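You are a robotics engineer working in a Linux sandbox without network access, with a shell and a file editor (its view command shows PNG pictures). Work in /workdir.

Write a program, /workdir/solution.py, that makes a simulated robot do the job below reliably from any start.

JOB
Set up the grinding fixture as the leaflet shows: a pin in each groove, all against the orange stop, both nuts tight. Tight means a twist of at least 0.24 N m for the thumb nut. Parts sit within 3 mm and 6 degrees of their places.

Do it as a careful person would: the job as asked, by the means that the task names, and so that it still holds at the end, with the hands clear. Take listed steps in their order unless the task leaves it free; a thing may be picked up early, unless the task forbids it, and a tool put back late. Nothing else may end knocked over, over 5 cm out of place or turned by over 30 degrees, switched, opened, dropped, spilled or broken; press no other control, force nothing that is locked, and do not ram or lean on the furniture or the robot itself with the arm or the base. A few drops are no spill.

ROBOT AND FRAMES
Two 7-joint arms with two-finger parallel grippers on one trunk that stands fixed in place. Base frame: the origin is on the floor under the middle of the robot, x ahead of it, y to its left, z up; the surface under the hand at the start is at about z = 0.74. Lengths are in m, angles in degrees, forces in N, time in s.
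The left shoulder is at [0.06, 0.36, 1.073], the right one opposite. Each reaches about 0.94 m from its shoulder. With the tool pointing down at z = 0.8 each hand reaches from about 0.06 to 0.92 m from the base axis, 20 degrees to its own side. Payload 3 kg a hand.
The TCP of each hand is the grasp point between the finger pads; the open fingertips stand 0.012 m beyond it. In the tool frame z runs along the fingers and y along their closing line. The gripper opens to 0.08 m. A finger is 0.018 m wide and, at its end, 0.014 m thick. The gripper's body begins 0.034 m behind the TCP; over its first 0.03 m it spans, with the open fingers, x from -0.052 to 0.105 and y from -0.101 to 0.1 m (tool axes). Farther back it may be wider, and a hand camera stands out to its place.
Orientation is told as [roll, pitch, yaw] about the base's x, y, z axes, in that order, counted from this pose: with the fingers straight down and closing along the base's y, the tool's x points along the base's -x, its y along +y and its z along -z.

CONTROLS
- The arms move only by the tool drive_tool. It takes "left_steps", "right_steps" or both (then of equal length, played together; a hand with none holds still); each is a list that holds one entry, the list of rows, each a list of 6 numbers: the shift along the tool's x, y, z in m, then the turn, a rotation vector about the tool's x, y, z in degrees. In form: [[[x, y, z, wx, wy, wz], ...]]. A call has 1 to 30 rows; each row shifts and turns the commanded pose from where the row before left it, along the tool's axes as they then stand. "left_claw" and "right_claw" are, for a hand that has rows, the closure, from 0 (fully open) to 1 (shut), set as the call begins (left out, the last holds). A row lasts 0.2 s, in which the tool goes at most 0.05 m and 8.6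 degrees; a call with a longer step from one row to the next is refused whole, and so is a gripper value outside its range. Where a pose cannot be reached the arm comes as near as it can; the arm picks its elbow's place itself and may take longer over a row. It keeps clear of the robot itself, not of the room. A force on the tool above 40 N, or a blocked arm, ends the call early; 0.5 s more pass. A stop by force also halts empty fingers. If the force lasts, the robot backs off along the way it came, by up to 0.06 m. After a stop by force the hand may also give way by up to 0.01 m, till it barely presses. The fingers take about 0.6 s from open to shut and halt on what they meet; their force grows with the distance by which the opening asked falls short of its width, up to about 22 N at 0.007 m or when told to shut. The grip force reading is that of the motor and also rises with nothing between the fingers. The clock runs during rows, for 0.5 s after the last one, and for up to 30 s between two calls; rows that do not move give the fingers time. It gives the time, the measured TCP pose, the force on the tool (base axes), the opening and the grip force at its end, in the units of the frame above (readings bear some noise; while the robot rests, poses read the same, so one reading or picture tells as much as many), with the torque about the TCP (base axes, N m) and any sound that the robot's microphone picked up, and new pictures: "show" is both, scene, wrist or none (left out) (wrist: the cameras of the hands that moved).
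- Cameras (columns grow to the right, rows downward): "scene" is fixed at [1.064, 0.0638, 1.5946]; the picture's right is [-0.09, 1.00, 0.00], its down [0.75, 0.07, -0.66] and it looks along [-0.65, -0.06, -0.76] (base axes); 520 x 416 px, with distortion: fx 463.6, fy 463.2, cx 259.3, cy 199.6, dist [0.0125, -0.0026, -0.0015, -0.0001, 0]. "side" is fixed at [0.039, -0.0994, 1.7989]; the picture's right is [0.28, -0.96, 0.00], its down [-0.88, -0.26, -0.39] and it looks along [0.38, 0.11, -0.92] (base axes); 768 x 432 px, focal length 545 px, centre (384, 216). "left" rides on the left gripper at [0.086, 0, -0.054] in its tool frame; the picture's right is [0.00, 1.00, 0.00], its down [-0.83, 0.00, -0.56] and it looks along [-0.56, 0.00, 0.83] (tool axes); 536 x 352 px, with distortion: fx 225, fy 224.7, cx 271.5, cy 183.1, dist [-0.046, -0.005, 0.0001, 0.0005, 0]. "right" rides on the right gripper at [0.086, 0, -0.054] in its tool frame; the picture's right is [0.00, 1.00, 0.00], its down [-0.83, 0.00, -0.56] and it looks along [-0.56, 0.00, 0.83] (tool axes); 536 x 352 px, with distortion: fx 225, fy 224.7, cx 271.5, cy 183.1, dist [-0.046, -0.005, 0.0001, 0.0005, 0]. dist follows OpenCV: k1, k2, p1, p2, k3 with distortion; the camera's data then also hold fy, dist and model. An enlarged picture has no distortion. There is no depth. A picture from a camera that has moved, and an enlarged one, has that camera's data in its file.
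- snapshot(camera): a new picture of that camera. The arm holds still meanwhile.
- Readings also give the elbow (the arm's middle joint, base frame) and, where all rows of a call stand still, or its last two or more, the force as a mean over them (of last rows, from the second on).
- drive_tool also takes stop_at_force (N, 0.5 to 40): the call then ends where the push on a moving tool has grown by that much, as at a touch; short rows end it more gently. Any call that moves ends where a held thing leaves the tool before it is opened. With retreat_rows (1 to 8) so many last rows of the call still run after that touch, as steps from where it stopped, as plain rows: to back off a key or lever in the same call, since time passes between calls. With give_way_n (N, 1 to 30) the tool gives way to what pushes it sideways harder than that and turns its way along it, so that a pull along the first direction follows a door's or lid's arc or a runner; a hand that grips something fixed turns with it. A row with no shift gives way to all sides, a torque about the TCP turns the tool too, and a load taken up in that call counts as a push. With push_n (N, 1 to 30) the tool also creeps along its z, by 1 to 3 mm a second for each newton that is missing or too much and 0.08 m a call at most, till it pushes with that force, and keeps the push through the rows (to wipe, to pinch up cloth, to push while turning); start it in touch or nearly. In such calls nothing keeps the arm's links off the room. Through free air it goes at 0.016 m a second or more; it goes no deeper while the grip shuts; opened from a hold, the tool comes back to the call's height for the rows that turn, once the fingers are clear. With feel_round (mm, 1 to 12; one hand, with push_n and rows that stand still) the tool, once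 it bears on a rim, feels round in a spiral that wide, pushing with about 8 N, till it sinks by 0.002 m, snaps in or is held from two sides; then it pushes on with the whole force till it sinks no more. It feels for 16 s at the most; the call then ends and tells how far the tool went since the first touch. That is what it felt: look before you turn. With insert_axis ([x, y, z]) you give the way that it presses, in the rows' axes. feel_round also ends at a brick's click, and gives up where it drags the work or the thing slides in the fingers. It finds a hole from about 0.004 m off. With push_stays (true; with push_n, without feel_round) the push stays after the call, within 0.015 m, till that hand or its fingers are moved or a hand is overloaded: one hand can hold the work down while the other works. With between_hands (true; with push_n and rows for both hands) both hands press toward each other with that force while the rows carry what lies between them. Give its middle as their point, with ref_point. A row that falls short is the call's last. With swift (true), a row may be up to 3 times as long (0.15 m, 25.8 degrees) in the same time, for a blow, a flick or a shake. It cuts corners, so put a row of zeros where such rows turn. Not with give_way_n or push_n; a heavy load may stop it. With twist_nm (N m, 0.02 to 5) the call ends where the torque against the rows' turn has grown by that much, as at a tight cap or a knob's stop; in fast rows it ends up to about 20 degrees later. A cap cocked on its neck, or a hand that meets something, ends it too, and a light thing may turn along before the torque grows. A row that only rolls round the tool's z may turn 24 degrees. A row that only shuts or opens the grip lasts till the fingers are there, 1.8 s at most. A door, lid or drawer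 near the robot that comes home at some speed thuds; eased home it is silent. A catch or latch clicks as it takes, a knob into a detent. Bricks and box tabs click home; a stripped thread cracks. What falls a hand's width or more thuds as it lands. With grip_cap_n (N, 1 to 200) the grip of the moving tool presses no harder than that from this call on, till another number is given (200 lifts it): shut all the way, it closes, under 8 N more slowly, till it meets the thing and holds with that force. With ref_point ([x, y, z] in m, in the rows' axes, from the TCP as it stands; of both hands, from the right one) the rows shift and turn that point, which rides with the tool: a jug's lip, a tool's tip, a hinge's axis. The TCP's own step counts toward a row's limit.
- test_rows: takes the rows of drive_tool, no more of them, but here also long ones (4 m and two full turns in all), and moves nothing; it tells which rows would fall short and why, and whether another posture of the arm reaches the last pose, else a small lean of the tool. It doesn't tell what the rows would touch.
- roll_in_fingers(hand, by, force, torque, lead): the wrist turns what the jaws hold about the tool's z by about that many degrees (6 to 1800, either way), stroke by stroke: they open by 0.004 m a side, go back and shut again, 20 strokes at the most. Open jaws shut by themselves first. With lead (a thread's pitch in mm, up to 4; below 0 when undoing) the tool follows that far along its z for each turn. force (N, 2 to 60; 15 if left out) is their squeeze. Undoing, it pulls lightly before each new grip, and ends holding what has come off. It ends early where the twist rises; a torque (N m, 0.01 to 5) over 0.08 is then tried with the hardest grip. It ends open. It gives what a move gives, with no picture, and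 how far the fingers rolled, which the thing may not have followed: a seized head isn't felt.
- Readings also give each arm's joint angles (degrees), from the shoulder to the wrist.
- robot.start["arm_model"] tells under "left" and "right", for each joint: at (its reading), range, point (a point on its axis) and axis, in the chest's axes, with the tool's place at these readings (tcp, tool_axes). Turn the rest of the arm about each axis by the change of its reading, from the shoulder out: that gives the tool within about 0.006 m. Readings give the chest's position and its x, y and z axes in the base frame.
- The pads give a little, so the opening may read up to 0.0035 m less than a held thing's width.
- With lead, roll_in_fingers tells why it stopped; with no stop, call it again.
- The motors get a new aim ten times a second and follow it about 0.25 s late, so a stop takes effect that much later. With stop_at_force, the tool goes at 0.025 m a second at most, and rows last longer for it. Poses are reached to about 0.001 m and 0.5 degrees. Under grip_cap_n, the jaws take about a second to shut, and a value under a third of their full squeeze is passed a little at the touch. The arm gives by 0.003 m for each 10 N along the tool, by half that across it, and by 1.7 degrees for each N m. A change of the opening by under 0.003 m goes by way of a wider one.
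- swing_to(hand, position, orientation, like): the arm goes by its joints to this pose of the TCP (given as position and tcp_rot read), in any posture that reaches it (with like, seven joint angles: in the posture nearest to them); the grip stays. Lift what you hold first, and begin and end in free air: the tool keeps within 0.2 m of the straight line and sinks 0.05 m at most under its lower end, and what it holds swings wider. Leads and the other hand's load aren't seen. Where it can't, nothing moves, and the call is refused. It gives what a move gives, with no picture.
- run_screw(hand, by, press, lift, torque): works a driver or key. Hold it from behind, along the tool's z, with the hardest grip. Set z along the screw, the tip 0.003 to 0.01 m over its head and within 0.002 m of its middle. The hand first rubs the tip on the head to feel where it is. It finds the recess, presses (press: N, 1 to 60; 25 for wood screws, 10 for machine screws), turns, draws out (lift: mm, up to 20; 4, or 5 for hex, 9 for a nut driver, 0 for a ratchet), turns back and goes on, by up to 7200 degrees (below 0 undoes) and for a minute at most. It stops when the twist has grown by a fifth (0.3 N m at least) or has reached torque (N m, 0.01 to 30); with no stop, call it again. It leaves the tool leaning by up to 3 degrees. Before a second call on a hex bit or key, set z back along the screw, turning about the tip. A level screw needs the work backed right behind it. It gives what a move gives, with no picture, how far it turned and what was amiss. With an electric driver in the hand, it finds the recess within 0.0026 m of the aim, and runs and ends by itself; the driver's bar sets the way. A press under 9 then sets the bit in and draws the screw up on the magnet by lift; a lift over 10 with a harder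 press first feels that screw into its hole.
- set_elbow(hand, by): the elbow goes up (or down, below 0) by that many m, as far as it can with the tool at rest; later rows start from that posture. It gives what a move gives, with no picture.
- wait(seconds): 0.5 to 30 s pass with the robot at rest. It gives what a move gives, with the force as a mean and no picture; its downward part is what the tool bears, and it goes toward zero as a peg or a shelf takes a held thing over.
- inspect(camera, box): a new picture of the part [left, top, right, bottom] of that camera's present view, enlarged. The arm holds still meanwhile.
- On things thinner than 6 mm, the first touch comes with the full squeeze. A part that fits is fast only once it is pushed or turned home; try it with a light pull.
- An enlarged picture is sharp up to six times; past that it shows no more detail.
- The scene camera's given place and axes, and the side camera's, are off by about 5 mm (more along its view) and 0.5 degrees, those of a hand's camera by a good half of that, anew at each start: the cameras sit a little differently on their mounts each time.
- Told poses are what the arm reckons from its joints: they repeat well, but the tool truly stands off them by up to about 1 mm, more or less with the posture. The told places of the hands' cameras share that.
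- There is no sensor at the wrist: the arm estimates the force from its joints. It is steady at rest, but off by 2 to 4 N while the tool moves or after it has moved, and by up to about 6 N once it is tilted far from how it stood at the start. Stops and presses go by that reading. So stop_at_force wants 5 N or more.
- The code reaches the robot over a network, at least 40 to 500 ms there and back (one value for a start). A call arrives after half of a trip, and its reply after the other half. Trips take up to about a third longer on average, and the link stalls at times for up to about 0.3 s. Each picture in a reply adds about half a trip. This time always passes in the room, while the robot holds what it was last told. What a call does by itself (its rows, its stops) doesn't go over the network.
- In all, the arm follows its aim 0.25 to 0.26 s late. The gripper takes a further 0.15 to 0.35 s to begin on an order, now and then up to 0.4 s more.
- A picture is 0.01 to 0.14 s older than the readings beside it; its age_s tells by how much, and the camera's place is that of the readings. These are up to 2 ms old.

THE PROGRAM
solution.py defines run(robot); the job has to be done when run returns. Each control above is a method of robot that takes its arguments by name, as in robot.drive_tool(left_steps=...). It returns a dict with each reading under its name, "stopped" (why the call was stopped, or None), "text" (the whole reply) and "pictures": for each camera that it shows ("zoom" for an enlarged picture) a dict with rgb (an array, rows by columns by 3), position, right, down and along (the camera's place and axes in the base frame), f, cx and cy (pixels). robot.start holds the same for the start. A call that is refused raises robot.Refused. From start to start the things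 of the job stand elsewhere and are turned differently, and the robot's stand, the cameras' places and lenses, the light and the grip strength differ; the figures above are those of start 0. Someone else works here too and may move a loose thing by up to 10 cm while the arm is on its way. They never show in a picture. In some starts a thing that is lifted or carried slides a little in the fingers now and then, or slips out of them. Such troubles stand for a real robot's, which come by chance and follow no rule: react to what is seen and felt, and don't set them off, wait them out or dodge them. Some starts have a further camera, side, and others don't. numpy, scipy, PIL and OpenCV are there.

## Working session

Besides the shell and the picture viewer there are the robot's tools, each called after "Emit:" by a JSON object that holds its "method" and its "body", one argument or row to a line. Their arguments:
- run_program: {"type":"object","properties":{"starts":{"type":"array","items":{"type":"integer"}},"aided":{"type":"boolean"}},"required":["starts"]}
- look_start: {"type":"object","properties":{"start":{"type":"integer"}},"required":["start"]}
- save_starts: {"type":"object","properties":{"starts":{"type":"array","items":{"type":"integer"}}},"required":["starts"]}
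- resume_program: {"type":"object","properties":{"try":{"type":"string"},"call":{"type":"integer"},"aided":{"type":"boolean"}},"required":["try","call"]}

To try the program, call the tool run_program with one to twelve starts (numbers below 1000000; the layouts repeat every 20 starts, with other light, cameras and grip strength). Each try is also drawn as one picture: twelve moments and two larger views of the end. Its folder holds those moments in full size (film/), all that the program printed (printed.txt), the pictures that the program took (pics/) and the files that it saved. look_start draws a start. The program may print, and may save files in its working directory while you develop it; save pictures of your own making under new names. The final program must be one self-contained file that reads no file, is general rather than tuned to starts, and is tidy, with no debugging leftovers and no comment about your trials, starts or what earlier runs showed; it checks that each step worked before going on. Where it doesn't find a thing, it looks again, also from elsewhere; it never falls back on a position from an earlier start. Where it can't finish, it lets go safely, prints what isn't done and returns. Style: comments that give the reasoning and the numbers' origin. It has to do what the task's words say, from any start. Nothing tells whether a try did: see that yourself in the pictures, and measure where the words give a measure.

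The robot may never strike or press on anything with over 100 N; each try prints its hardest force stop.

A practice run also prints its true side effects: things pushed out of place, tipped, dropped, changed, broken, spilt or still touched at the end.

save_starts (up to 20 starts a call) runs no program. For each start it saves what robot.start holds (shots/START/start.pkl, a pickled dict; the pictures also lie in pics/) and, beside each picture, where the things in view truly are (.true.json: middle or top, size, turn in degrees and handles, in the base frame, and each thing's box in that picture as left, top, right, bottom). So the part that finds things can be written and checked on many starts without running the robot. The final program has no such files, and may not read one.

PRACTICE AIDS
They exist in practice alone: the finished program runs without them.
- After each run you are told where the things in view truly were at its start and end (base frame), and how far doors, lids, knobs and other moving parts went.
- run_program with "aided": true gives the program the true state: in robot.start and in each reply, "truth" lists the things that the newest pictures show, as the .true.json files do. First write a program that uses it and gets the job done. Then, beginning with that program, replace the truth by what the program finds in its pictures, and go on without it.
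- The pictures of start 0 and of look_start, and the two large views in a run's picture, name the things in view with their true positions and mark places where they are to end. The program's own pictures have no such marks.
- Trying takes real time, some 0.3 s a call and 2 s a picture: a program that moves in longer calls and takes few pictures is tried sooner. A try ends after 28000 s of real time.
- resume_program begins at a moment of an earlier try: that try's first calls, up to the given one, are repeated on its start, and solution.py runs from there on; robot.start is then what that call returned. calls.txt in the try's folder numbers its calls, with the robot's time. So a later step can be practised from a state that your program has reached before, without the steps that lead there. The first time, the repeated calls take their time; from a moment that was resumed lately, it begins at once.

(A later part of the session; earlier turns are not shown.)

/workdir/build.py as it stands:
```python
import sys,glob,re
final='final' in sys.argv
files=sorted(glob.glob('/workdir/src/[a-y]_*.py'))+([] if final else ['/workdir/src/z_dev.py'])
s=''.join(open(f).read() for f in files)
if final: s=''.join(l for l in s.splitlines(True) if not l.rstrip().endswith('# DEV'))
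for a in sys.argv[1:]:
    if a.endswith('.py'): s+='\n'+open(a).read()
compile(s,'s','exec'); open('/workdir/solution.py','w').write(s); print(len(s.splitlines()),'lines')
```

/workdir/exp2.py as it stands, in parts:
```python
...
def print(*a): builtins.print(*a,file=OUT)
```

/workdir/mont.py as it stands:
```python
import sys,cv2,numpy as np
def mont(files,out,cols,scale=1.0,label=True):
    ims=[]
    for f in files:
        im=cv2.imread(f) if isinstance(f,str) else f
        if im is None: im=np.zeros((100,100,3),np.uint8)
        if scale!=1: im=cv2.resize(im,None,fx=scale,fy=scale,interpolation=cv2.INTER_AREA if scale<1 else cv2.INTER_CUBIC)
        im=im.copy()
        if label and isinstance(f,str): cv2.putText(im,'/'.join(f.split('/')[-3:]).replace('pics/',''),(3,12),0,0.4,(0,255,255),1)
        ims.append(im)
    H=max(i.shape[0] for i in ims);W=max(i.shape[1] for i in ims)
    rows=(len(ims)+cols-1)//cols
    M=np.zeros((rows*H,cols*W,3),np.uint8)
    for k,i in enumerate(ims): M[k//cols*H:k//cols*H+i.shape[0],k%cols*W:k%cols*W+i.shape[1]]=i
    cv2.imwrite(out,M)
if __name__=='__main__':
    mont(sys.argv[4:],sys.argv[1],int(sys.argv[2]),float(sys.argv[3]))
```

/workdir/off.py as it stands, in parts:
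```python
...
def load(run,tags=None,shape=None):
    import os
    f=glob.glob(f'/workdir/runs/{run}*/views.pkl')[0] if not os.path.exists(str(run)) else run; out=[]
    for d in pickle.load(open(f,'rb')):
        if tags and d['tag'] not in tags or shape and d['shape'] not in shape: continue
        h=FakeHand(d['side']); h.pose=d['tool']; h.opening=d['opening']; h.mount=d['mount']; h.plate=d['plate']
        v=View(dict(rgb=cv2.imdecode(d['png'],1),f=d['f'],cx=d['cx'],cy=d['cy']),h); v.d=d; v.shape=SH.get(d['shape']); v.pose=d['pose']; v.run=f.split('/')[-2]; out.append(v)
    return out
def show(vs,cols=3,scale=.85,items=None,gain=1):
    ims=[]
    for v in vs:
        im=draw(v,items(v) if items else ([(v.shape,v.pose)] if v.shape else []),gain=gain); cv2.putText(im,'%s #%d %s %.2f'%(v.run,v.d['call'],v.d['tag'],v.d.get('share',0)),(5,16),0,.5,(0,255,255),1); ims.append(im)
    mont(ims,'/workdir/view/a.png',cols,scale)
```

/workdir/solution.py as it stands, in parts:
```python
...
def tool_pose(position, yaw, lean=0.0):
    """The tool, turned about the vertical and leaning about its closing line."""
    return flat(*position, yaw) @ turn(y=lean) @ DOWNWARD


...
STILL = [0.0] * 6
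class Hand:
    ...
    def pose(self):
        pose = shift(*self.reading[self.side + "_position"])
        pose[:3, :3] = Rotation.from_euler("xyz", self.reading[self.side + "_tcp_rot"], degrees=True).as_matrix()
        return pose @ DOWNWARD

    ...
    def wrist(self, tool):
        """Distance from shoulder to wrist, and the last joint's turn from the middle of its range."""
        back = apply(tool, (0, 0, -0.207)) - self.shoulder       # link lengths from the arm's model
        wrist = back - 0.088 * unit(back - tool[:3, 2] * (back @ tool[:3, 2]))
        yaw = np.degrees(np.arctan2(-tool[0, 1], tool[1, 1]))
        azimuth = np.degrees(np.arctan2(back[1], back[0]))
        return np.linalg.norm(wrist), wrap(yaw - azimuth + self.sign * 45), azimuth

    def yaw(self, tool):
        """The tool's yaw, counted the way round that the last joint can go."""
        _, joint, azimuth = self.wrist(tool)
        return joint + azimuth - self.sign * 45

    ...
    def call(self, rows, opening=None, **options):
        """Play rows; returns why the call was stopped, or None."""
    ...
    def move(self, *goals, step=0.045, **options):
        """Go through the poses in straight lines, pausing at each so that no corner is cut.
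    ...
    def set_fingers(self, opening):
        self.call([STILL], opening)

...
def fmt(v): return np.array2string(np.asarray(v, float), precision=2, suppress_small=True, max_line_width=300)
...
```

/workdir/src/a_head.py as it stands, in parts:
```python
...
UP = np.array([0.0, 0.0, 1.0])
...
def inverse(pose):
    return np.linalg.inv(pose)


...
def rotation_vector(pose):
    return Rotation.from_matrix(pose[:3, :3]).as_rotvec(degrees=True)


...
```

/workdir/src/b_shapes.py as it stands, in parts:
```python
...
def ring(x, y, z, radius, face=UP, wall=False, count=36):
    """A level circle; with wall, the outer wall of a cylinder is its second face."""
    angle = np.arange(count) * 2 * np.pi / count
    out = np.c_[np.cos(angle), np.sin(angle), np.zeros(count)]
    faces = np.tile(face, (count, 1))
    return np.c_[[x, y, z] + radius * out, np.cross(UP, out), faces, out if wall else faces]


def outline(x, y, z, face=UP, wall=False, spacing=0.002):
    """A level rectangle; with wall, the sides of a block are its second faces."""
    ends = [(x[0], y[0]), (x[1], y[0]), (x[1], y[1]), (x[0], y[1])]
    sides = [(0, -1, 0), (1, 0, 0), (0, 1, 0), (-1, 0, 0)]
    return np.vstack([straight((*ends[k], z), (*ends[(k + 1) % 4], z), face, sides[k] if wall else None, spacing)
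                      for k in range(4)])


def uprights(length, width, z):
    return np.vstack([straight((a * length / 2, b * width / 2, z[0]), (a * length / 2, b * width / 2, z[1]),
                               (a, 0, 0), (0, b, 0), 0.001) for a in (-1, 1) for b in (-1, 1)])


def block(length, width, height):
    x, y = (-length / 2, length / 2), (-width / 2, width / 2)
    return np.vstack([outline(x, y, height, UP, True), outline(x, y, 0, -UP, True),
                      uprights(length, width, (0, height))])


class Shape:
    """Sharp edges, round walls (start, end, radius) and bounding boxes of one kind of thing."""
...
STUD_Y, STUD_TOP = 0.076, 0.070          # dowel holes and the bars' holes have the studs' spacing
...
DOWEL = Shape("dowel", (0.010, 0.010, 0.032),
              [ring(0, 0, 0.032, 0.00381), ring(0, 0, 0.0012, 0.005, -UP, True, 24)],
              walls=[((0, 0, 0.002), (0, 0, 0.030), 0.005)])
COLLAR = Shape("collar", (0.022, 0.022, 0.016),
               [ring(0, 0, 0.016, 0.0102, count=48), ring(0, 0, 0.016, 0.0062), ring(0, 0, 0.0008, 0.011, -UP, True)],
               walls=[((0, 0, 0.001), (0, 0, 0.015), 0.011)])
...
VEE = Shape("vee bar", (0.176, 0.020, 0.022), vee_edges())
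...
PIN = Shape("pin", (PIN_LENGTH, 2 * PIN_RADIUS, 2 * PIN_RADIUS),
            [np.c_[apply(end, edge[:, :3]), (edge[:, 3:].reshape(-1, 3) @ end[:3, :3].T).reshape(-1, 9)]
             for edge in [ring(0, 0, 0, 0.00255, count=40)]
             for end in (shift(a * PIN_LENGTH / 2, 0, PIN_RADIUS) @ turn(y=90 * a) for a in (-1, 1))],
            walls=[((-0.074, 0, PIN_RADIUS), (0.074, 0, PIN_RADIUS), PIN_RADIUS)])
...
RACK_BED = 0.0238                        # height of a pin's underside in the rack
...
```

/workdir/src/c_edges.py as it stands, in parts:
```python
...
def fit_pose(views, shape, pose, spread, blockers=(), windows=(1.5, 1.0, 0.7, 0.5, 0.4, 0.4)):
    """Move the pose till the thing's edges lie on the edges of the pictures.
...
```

View /workdir/runs/010_start4/film.png

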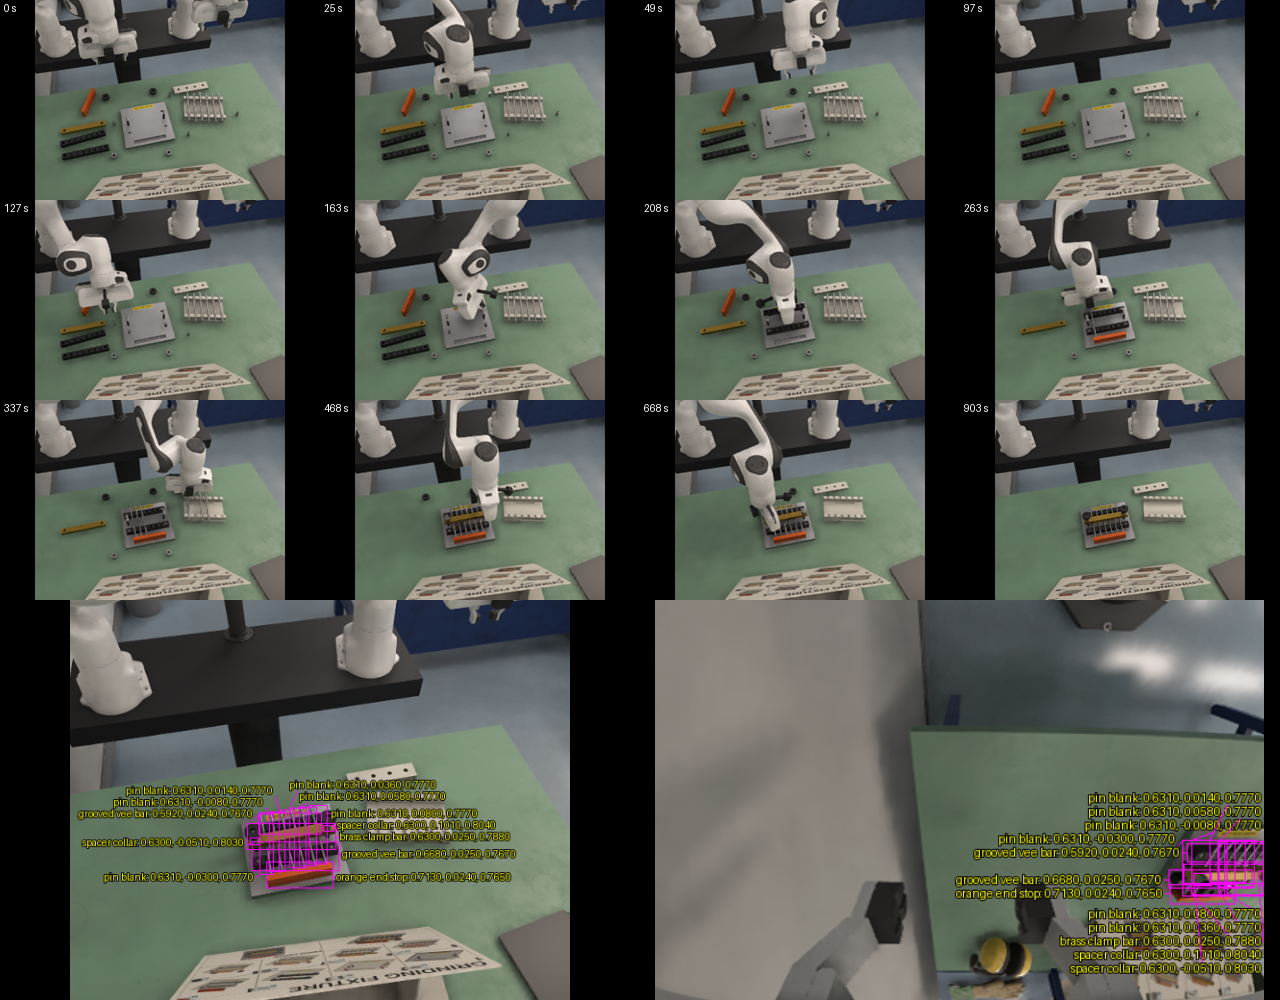

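```bash
cd /workdir; for s in 2 5; do grep -B4 'left the tool' runs/010_start$s/dev.txt | head -5| cut -c1-190; done; grep -h HELD runs/010*/dev.txt | awk '{n=$2; s=($3+0>0)?$3:$4; if (s<0.62) print}' | cut -c1-100; grep -h HELD runs/010*/dev.txt | wc -l; python3 -c "
from off import *
show(load('010_start2',('trouble',))+load('010_start5',('trouble',))+load('010_start1',('high','low'),('thumb nut',))[-2:])"
```

```text
LOW brass bar 0.861 [ 0.03  0.06 -0.01][ 0.   -0.   -0.04] z 739.481
   #265 t475 r [ 519.  -297.8  757.1] [0.1, 0.1, 115.8] F [0.3, -0.6, 0.8] w 0.029 {'stop_at_force': 10}  
GRASP [0.13 0.72 0.38][-0.1   0.1  -0.01]
   #266 t476 r [ 519.  -297.7  757.1] [0.1, 0.1, 115.8] F [-0.9, -1.2, 2.9] w 0.022 {'right_claw': 1.0}  
   #267 t479 r [ 547.7 -239.8  859.7] [0.2, -0.2, 111.5] F [0.9, -0.3, -0.4] w 0.000 {} stopped in row 7 (right hand): the held thing left the tool; the commanded pose is now the measured on
LOW dowel 0.855 [-0.07  0.12  0.  ][-0.  0. -0.] z 740.027
   #47 t89 r [508.3  -9.4 771.1] [0.1, 30.1, 90.0] F [0.1, -1.9, 1.7] w 0.017 {'stop_at_force': 10}  
GRASP [ 0.09 -0.19 -0.16][-0.1  0.1  0. ]
   #48 t91 r [508.4  -9.4 771.2] [0.1, 30.1, 90.0] F [-0.2, -0.9, 1.3] w 0.009 {'right_claw': 1.0}  
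   #49 t95 r [643.1 -87.9 874.6] [-0.2, 30.1, 0.9] F [0.2, -2.2, 2.7] w 0.000 {} stopped in row 18 (right hand): the held thing left the tool; the commanded pose is now the measured one 
HELD pin 0.500 [-0.   -0.07 -0.17][ 0.   -0.2  -0.01]
HELD pin 0.527 [-0.    0.19 -0.13][-0.   -0.06  0.4 ]
HELD pin 0.551 [-0.04  0.45 -0.04][-0.01 -0.28  0.07]
83
```

View /workdir/view/a.png

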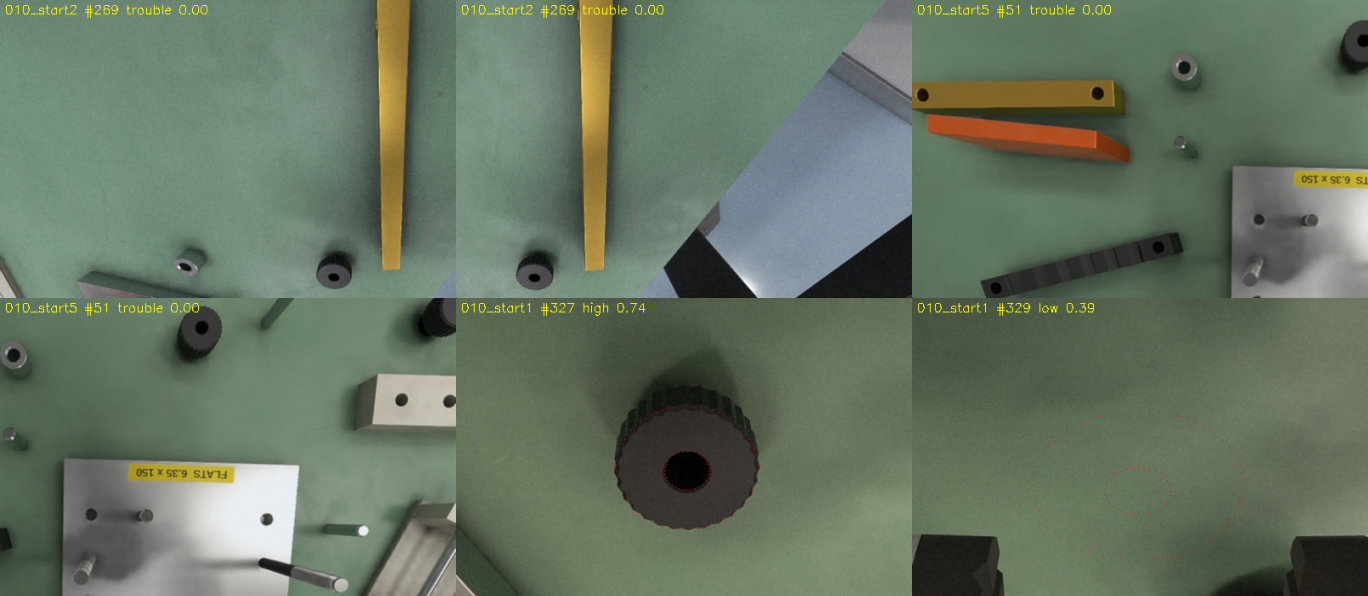

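```bash
cd /workdir; cp solution.py keep_v1.py; cat > x_nut.py <<'E'
def real_run(robot):
    h=Hand(robot,'right'); top=h.pose
    def M(): return h.reading['right_moment'][2]
    def roll(deg,per,lead=1.5e-3,**k):
        n=int(round(abs(deg)/per)); y0=h.yaw(h.pose)
        st=h.call([[0,0,lead*deg/n/360,0,0,deg/n]]*n+[STILL]*2,**k)
        return '%.0f/%.2f%s'%(y0-h.yaw(h.pose),M(),'S' if st else '')
    def state(): return 'z%.1f F%s'%(h.pose[2,3]*1e3,fmt(h.reading['right_contact_force']))
    def back(to,z):
        h.set_fingers(0.044); h.move(tool_pose((top[0,3],top[1,3],z),to)); m=M(); h.set_fingers(0); return 'm0 %.2f %.2f'%(m,M())
    az=h.wrist(top)[2]; hi=az+45+140
    z=top[2,3]
    print(roll(170,20),state()); z-=170/360*1.5e-3
    for i in range(7):
        b=back(hi,z); r=roll(280,20,twist_nm=0.3); z-=280/360*1.5e-3; print(b,r,state())
        if 'S' in r: break
    print(back(hi,z),[roll(15,3) for i in range(14)],state())
    print(back(az+45,z),[roll(-4,1) for i in range(10)],state())
E
python3 build.py x_nut.py
```

```text
1114 lines
```

Emit:
{"method": "resume_program", "body": {
  "try": "runs/010_start4",
  "call": 317
}}

```text
start 4: the program ran to its end; ended at 498 s after 0 calls; force stops 0; side effects: pf nut1 is still touched; picture: runs/011_start4/film.png
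truly, at the start (base frame, m): steel dowel middle [0.675, 0.419, 0.756], turned 134.0 degrees; steel dowel middle [0.513, 0.156, 0.756], turned -126.0 degrees; steel dowel middle [0.609, -0.111, 0.756], turned 148.0 degrees; steel dowel middle [0.724, 0.183, 0.756], turned -43.0 degrees; grooved vee bar middle [0.651, -0.236, 0.751], turned -84.0 degrees; grooved vee bar middle [0.713, -0.227, 0.751], turned 91.0 degrees; orange end stop middle [0.479, -0.207, 0.761], turned -23.0 degrees; pin blank middle [0.63, 0.355, 0.767], turned -104.0 degrees; pin blank middle [0.629, 0.326, 0.767], turned -104.0 degrees; pin blank middle [0.619, 0.3, 0.767], turned -104.0 degrees; pin blank middle [0.61, 0.273, 0.767], turned -104.0 degrees; pin blank middle [0.608, 0.245, 0.767], turned -104.0 degrees; pin blank middle [0.599, 0.218, 0.767], turned -104.0 degrees; brass clamp bar middle [0.598, -0.235, 0.748], turned -89.0 degrees; spacer collar middle [0.784, 0.085, 0.748], turned -134.0 degrees; spacer collar middle [0.751, -0.123, 0.748], turned -2.0 degrees
truly, at the end (base frame, m): steel dowel middle [0.668, 0.101, 0.76], turned 119.0 degrees; steel dowel middle [0.668, -0.051, 0.76], turned 99.0 degrees; steel dowel middle [0.592, -0.051, 0.76], turned 103.0 degrees; steel dowel middle [0.592, 0.101, 0.76], turned -76.0 degrees; grooved vee bar middle [0.592, 0.024, 0.767], turned -90.0 degrees; grooved vee bar middle [0.668, 0.025, 0.767], turned 90.0 degrees; orange end stop middle [0.713, 0.025, 0.765], turned -90.0 degrees; pin blank middle [0.631, -0.03, 0.777], turned -89.0 degrees; pin blank middle [0.631, -0.008, 0.777], turned 91.0 degrees; pin blank middle [0.631, 0.08, 0.777], turned -89.0 degrees; pin blank middle [0.631, 0.058, 0.777], turned -89.0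 degrees; pin blank middle [0.631, 0.014, 0.777], turned 91.0 degrees; pin blank middle [0.631, 0.036, 0.777], turned -89.0 degrees; brass clamp bar middle [0.629, 0.025, 0.788], turned -90.0 degrees; spacer collar middle [0.63, 0.1, 0.804], turned 151.0 degrees; spacer collar middle [0.63, -0.05, 0.804], turned -48.0 degrees
Traceback (most recent call last):
  File "solution.py", line 1091, in run
    try: real_run(Counting(robot))
         ~~~~~~~~^^^^^^^^^^^^^^^^^
  File "solution.py", line 1098, in real_run
    h=Hand(robot,'right'); top=h.pose
  File "solution.py", line 582, in __init__
    self.lens = lens = robot.start["pictures"][side]
                       ~~~~~~~~~~~~~~~~~~~~~~~^^^^^^
KeyError: 'right'
```

```bash
cd /workdir; sed -i "s/    h=Hand(robot,'right'); top=h.pose/    robot.start['pictures']={'right':robot.snapshot(camera='right')['pictures']['right']}; h=Hand(robot,'right'); top=h.pose/" x_nut.py; python3 build.py x_nut.py
```

```text
1114 lines
```

Emit:
{"method": "resume_program", "body": {
  "try": "runs/010_start4",
  "call": 317
}}

```text
start 4: the program ran to its end; ended at 673 s after 68 calls; force stops 0; side effects: pf nut1 is still touched; picture: runs/012_start4/film.png
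truly, at the start (base frame, m): steel dowel middle [0.675, 0.419, 0.756], turned 134.0 degrees; steel dowel middle [0.513, 0.156, 0.756], turned -126.0 degrees; steel dowel middle [0.609, -0.111, 0.756], turned 148.0 degrees; steel dowel middle [0.724, 0.183, 0.756], turned -43.0 degrees; grooved vee bar middle [0.651, -0.236, 0.751], turned -84.0 degrees; grooved vee bar middle [0.713, -0.227, 0.751], turned 91.0 degrees; orange end stop middle [0.479, -0.207, 0.761], turned -23.0 degrees; pin blank middle [0.63, 0.355, 0.767], turned -104.0 degrees; pin blank middle [0.629, 0.326, 0.767], turned -104.0 degrees; pin blank middle [0.619, 0.3, 0.767], turned -104.0 degrees; pin blank middle [0.61, 0.273, 0.767], turned -104.0 degrees; pin blank middle [0.608, 0.245, 0.767], turned -104.0 degrees; pin blank middle [0.599, 0.218, 0.767], turned -104.0 degrees; brass clamp bar middle [0.598, -0.235, 0.748], turned -89.0 degrees; spacer collar middle [0.784, 0.085, 0.748], turned -134.0 degrees; spacer collar middle [0.751, -0.123, 0.748], turned -2.0 degrees
truly, at the end (base frame, m): steel dowel middle [0.668, -0.051, 0.76], turned 99.0 degrees; steel dowel middle [0.592, -0.051, 0.76], turned 103.0 degrees; grooved vee bar middle [0.592, 0.025, 0.767], turned -90.0 degrees; grooved vee bar middle [0.668, 0.025, 0.767], turned 90.0 degrees; orange end stop middle [0.713, 0.025, 0.765], turned -90.0 degrees; pin blank middle [0.631, -0.03, 0.777], turned -90.0 degrees; pin blank middle [0.631, -0.008, 0.777], turned 90.0 degrees; pin blank middle [0.631, 0.08, 0.777], turned -90.0 degrees; pin blank middle [0.631, 0.058, 0.777], turned -90.0 degrees; pin blank middle [0.631, 0.014, 0.777], turned 90.0 degrees; pin blank middle [0.631, 0.036, 0.777], turned -90.0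 degrees; brass clamp bar middle [0.629, 0.025, 0.791], turned -90.0 degrees; spacer collar middle [0.63, 0.101, 0.81], turned 150.0 degrees; spacer collar middle [0.63, -0.051, 0.803], turned -48.0 degrees; thumb nut middle [0.474, 0.086, 0.75], turned 17.0 degrees; thumb nut middle [0.63, -0.051, 0.821], turned 112.0 degrees
170/0.09 z838.6 F[ 4.2 -2.5  0.4]
m0 0.00 0.01 280/0.00 z837.7 F[3.6 1.6 1.3]
m0 -0.23 -0.20 280/-0.11 z836.1 F[ 3.5 -0.6  1.3]
m0 0.06 0.10 281/-0.12 z834.6 F[4.  1.4 0.6]
m0 -0.16 -0.11 280/-0.01 z833.2 F[2.7 1.  0.4]
m0 -0.27 -0.32 280/-0.12 z832.2 F[ 4.7 -0.5  2.1]
m0 -0.03 -0.06 280/0.06 z830.3 F[1.7 1.2 1.1]
m0 -0.27 -0.29 280/0.00 z829.0 F[ 5.8 -0.1  2.5]
m0 -0.05 -0.04 ['15/-0.09', '15/-0.13', '15/-0.19', '15/-0.01', '15/0.14', '15/0.15', '15/0.07', '15/0.14', '15/0.20', '15/0.04', '15/0.28', '15/0.38', '15/0.10', '15/0.04'] z828.6 F[0.5 0.4 0.7]
m0 0.04 0.21 ['-4/-0.07', '-4/-0.21', '-4/-0.24', '-4/-0.10', '-4/0.00', '-4/-0.10', '-4/-0.20', '-4/-0.14', '-4/-0.09', '-4/-0.03'] z831.5 F[-1.6 -3.4  4. ]
```

```bash
cd /workdir; cat > t7.py <<'E'
from off import *
runs=[r.split('/')[-1] for r in sorted(glob.glob('runs/010*')+glob.glob('runs/009*'))]
ALL=[load(r,('high','low','held')) for r in runs]
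def trip(name):
    out=[]
    for vs in ALL:
        for a,b,c in zip(vs,vs[1:],vs[2:]):
            if a.d['tag']=='high' and b.d['tag']=='low' and c.d['tag']=='held' and a.d['shape']==name and c.d['share']>.5: out.append((a,b,c))
    return out
def test(label,shape,T):
    R=[]
    for a,b,c in T:
        t=0 if shape.round else 2
        p,s=fit_pose([a,b],shape,b.pose,(.002,.002,.002,0,0,t))
        prior=c.d['prior']@inverse(b.pose)@p
        q,s2=fit_pose([c],shape,prior,(.002,.002,.002,1,2,t))
        d=(inverse(c.tool)@q)[:3,3]-(inverse(c.tool)@prior)[:3,3]
        R.append([(p[2,3]-a.hand.plate[2,3]+0.016-(RACK_BED if 'pin' in label else 0))*1e3,s,*d*1e3,s2])
    print(label,len(T),'z,share,held dxyz(tool),share',np.mean(R,0),np.std(R,0))
T=trip('stop')
for s in(0,.00015,.0003,.00045):
    test('stop %.2f'%(s*1e3),Shape('s',(.13,.014,.042),[outline((-0.065+s, 0.065-s), (-0.007+s, 0.007-s), 0.042-s, UP, True), uprights(0.130-2*s, 0.014-2*s, (0.006, 0.041))]),T)
T=trip('brass bar')
for s in(0,.00015,.0003):
    test('brass %.2f'%(s*1e3),Shape('s',(.18,.022,.016),[block(0.180-2*s, 0.022-2*s, 0.016-2*s)+np.r_[0,0,s,[0]*9]] + [ring(a * STUD_Y, 0, 0.016, 0.0055) for a in (-1, 1)]),T)
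test('vee',VEE,trip('vee bar')); test('dowel',DOWEL,trip('dowel')); test('collar',COLLAR,trip('collar')); test('pin',PIN,trip('pin'))
T=trip('thumb nut')
for r in(.016,.0165,.0168): test('nut %.1f'%(r*1e3),Shape("thumb nut", (0.034, 0.034, 0.02),[ring(0, 0, 0.02, r, count=72), ring(0, 0, 0.02, 0.0052)]),T)
show([t for T in (trip('thumb nut')[0],trip('brass bar')[0],trip('collar')[0]) for t in T],gain=1.3)
E
python3 t7.py; grep -h '^RACK' runs/010*/dev.txt; grep -h '^PIN' runs/010_start1/dev.txt
```

```text
stop 0.00 5 z,share,held dxyz(tool),share [-1.55  0.88 -0.16 -0.05  0.3   0.88] [0.37 0.07 0.66 0.16 1.27 0.03]
stop 0.15 5 z,share,held dxyz(tool),share [-0.66  0.89  0.11 -0.04  0.1   0.88] [0.12 0.05 0.53 0.13 1.17 0.03]
stop 0.30 5 z,share,held dxyz(tool),share [ 0.26  0.84  0.27 -0.06 -0.09  0.89] [0.3  0.05 0.54 0.11 1.16 0.04]
stop 0.45 5 z,share,held dxyz(tool),share [ 1.29  0.79  0.44 -0.06 -0.43  0.85] [0.95 0.06 0.61 0.21 0.8  0.05]
brass 0.00 4 z,share,held dxyz(tool),share [-0.1   0.9   0.17  0.02 -0.2   0.78] [0.18 0.01 0.12 0.17 0.25 0.02]
brass 0.15 4 z,share,held dxyz(tool),share [ 0.27  0.92  0.27 -0.01 -0.38  0.88] [0.17 0.01 0.13 0.14 0.23 0.03]
brass 0.30 4 z,share,held dxyz(tool),share [ 0.62  0.88  0.41 -0.05 -0.51  0.93] [0.18 0.03 0.17 0.12 0.17 0.02]
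vee 12 z,share,held dxyz(tool),share [-0.07  0.88  0.12 -0.02  0.52  0.82] [0.18 0.04 0.32 0.17 0.53 0.03]
dowel 24 z,share,held dxyz(tool),share [ 0.41  0.85  0.26  0.07 -0.22  0.93] [0.85 0.08 0.35 0.14 0.35 0.06]
collar 8 z,share,held dxyz(tool),share [ 1.11  0.76  0.61  0.06 -0.24  0.98] [0.41 0.11 0.19 0.12 0.4  0.02]
pin 30 z,share,held dxyz(tool),share [-2.24  0.64  0.33  0.08 -0.21  0.85] [2.13 0.11 0.35 0.28 0.97 0.12]
nut 16.0 6 z,share,held dxyz(tool),share [ 0.04  0.62 -0.77  0.06  0.27  0.73] [0.27 0.01 0.35 0.08 0.2  0.03]
nut 16.5 6 z,share,held dxyz(tool),share [-0.04  0.74 -1.12  0.04  0.48  0.66] [0.28 0.04 0.84 0.1  0.38 0.03]
nut 16.8 6 z,share,held dxyz(tool),share [-0.51  0.79 -0.83  0.05  0.15  0.67] [0.2  0.03 0.72 0.12 0.41 0.03]
RACK 0.921 [-2.79  1.02 -1.44][0. 0. 0.]
RACK 0.908 [-1.02 -3.31 -2.16][-0.   -0.   -0.11]
RACK 0.932 [-0.6   0.28 -2.02][-0.   -0.    0.14]
RACK 0.929 [ 0.89  0.76 -2.89][ 0.   -0.   -0.01]
RACK 0.935 [-0.23  0.08 -1.88][-0.    0.    0.06]
PIN 0.686 [ 2.42 -0.74  0.  ][0. 0. 0.]
PIN 0.653 [ 5.42 -0.24  0.  ][0. 0. 0.]
PIN 0.500 [-1.14 -0.13 -0.  ][ 0. -0. -0.]
PIN 0.631 [1.92 0.19 0.  ][-0. -0.  0.]
PIN 0.538 [4.1  0.31 0.  ][-0. -0.  0.]
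PIN 0.576 [-1.98  0.75  0.  ][-0. -0.  0.]
```

View /workdir/view/a.png

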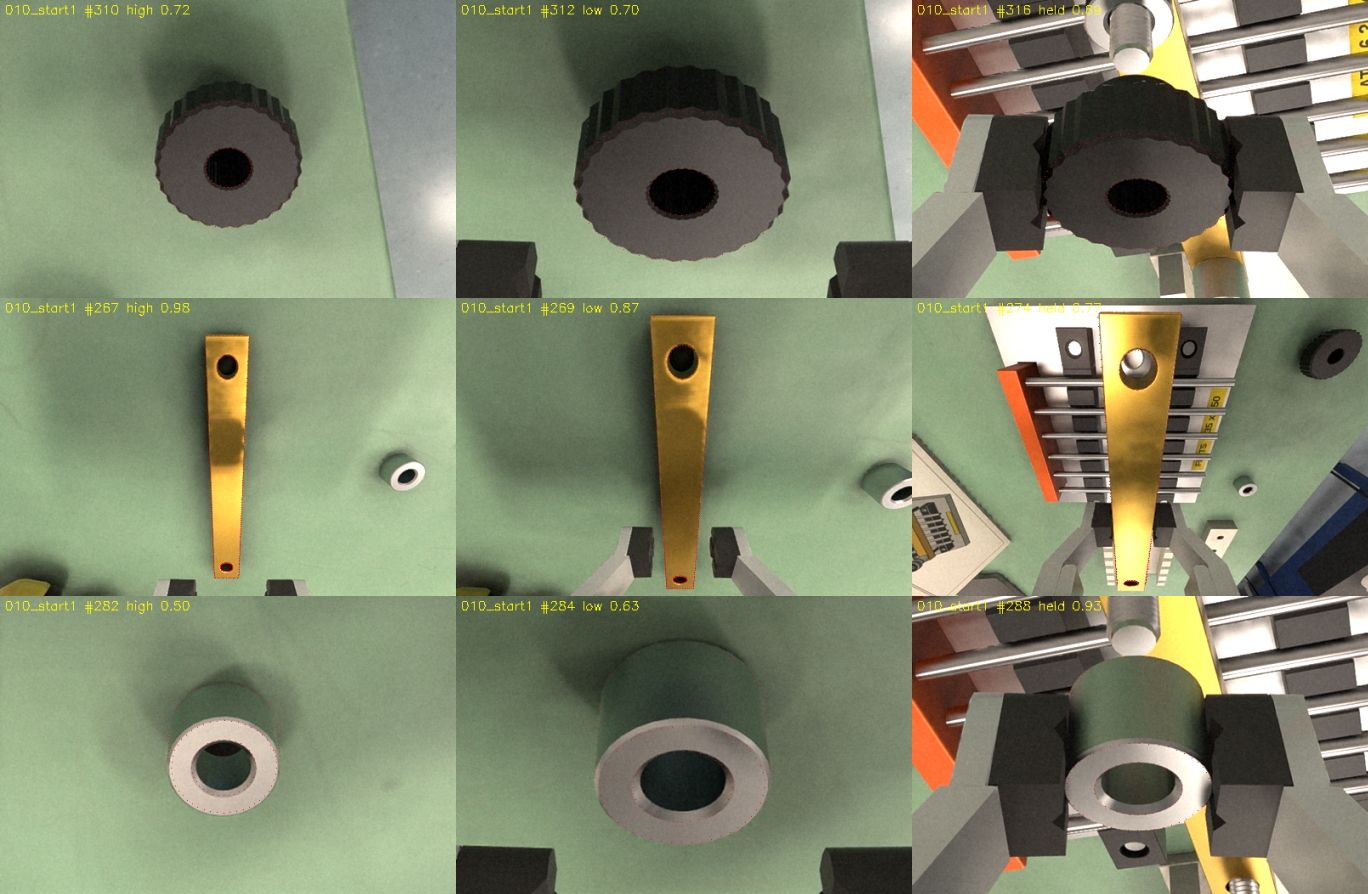

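```bash
cd /workdir; cat > x_q.py <<'E'
def real_run(robot):
    h=Hand(robot,'right'); h.move(tool_pose((0.62,-0.1,0.9),60))
    for name,row,dz in (('x',[2e-4,0,0,0,0,0],0),('x+desc',[2e-4,0,.003,0,0,0],.003),('ry',[0,0,0,0,.1,0],0),('rz+desc',[0,0,.002,0,0,.1],.002)):
        p0=h.pose; out=[]
        for i in range(14):
            r=list(row)
            if i>=8: r=[-r[0],0,r[2],0,-r[4],-r[5]]
            h.call([r,STILL,STILL]); d=inverse(p0)@h.pose
            out.append(np.r_[(d[:3,3]-[0,0,dz*(i+1)])*1e3,rotation_vector(d)])
        print(name); print(np.array2string(np.array(out).T[[0,1,2,4,5]],precision=1,suppress_small=True,max_line_width=200))
        h.move(tool_pose((0.62,-0.1,0.9),60))
E
python3 build.py x_q.py
```

```text
1107 lines
```

Emit:
{"method": "run_program", "body": {
  "starts": [0]
}}

```text
start 0: the program ran to its end; ended at 84 s after 61 calls; force stops 0; side effects: none; picture: runs/013_start0/film.png
truly, at the start (base frame, m): steel dowel middle [0.313, 0.123, 0.756], turned 120.0 degrees; steel dowel middle [0.614, 0.42, 0.756], turned 34.0 degrees; steel dowel middle [0.633, 0.166, 0.756], turned 76.0 degrees; steel dowel middle [0.413, 0.089, 0.756], turned -173.0 degrees; grooved vee bar middle [0.499, -0.352, 0.751], turned -63.0 degrees; grooved vee bar middle [0.321, -0.194, 0.751], turned 81.0 degrees; orange end stop middle [0.42, -0.174, 0.761], turned -133.0 degrees; pin blank middle [0.542, 0.351, 0.767], turned -108.0 degrees; pin blank middle [0.539, 0.322, 0.767], turned -108.0 degrees; pin blank middle [0.527, 0.297, 0.767], turned -108.0 degrees; pin blank middle [0.516, 0.271, 0.767], turned -108.0 degrees; pin blank middle [0.512, 0.243, 0.767], turned -108.0 degrees; pin blank middle [0.501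, 0.217, 0.767], turned -108.0 degrees; brass clamp bar middle [0.628, -0.225, 0.748], turned -51.0 degrees; spacer collar middle [0.517, -0.176, 0.748], turned 136.0 degrees; spacer collar middle [0.335, -0.057, 0.748], turned -3.0 degrees
truly, at the end (base frame, m): steel dowel middle [0.313, 0.123, 0.756], turned 120.0 degrees; steel dowel middle [0.614, 0.42, 0.756], turned 34.0 degrees; steel dowel middle [0.633, 0.166, 0.756], turned 76.0 degrees; steel dowel middle [0.413, 0.089, 0.756], turned -173.0 degrees; grooved vee bar middle [0.499, -0.352, 0.751], turned -63.0 degrees; grooved vee bar middle [0.321, -0.194, 0.751], turned 81.0 degrees; orange end stop middle [0.42, -0.174, 0.761], turned -133.0 degrees; pin blank middle [0.542, 0.351, 0.767], turned -108.0 degrees; pin blank middle [0.539, 0.322, 0.767], turned -108.0 degrees; pin blank middle [0.527, 0.297, 0.767], turned -108.0 degrees; pin blank middle [0.516, 0.271, 0.767], turned -108.0 degrees; pin blank middle [0.512, 0.243, 0.767], turned -108.0 degrees; pin blank middle [0.501, 0.217, 0.767], turned -108.0 degrees; brass clamp bar middle [0.628, -0.225, 0.748], turned -51.0 degrees; spacer collar middle [0.517, -0.176, 0.748], turned 136.0 degrees; spacer collar middle [0.335, -0.057, 0.748], turned -3.0 degrees
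x
[[-0.  -0.   0.7  0.7  0.7  0.6  0.6  0.7  0.7  0.7  0.7  0.6  0.6  0.6]
 [ 0.1  0.1 -0.6 -0.6 -0.6 -0.6 -0.6 -0.6 -0.6 -0.6 -0.6 -0.6 -0.6 -0.6]
 [-0.1 -0.1 -0.1 -0.1 -0.1 -0.1 -0.1 -0.1 -0.1 -0.1 -0.1 -0.1 -0.1 -0.1]
 [-0.1 -0.1 -0.1 -0.1 -0.1 -0.1 -0.1 -0.1 -0.1 -0.1 -0.1 -0.1 -0.1 -0.1]
 [ 0.   0.   0.   0.   0.   0.   0.   0.   0.   0.   0.   0.   0.   0. ]]
x+desc
[[ 0.2  0.1  0.4  0.4  1.3  1.3  1.5  1.8  1.6  1.8  1.4  1.2  0.9  1. ]
 [-0.1  0.1  0.3  0.3 -0.6 -0.6 -0.5  0.5  0.4  0.3 -0.1  0.1  0.  -0.2]
 [-0.1  0.  -0.5 -0.2 -0.1 -0.3 -0.3  0.1 -0.6 -0.7 -0.2 -0.  -0.9 -0.5]
 [ 0.1 -0.  -0.  -0.  -0.  -0.  -0.  -0.  -0.  -0.   0.1 -0.  -0.  -0. ]
 [ 0.   0.   0.   0.   0.   0.   0.   0.   0.   0.   0.   0.   0.   0. ]]
ry
[[-0.  -0.   0.   0.  -0.1 -0.  -0.1 -0.1 -0.1 -0.1 -0.1 -0.1 -0.  -0.1]
 [ 0.   0.   0.   0.  -0.1 -0.1 -0.  -0.  -0.  -0.  -0.  -0.2 -0.1 -0.2]
 [ 0.1  0.1  0.   0.   0.1  0.   0.1 -0.  -0.  -0.  -0.   0.   0.   0. ]
 [ 0.   0.   0.   0.   0.3  0.3  0.7  0.7  0.7  0.7  0.7  0.3  0.3  0.3]
 [ 0.   0.   0.   0.  -0.  -0.  -0.  -0.  -0.  -0.  -0.  -0.  -0.  -0. ]]
rz+desc
[[-0.2 -0.1 -0.1  0.1  0.  -0.  -0.2 -0.1 -0.2 -0.1 -0.  -0.   0.1  0.1]
 [ 0.1  0.1 -0.1 -0.1 -0.3 -0.1 -0.  -0.2 -0.2 -0.2 -0.  -0.3 -0.2 -0.4]
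 [-0.3 -0.4  0.   0.2 -0.3 -0.3 -0.2 -0.3  0.2  0.  -0.1 -0.1  0.  -0.1]
 [ 0.   0.   0.   0.   0.   0.   0.   0.   0.   0.   0.   0.   0.   0. ]
 [ 0.   0.   0.5  0.5  0.5  0.5  0.5  1.   1.   0.5  0.5  0.5  0.5  0.5]]
```

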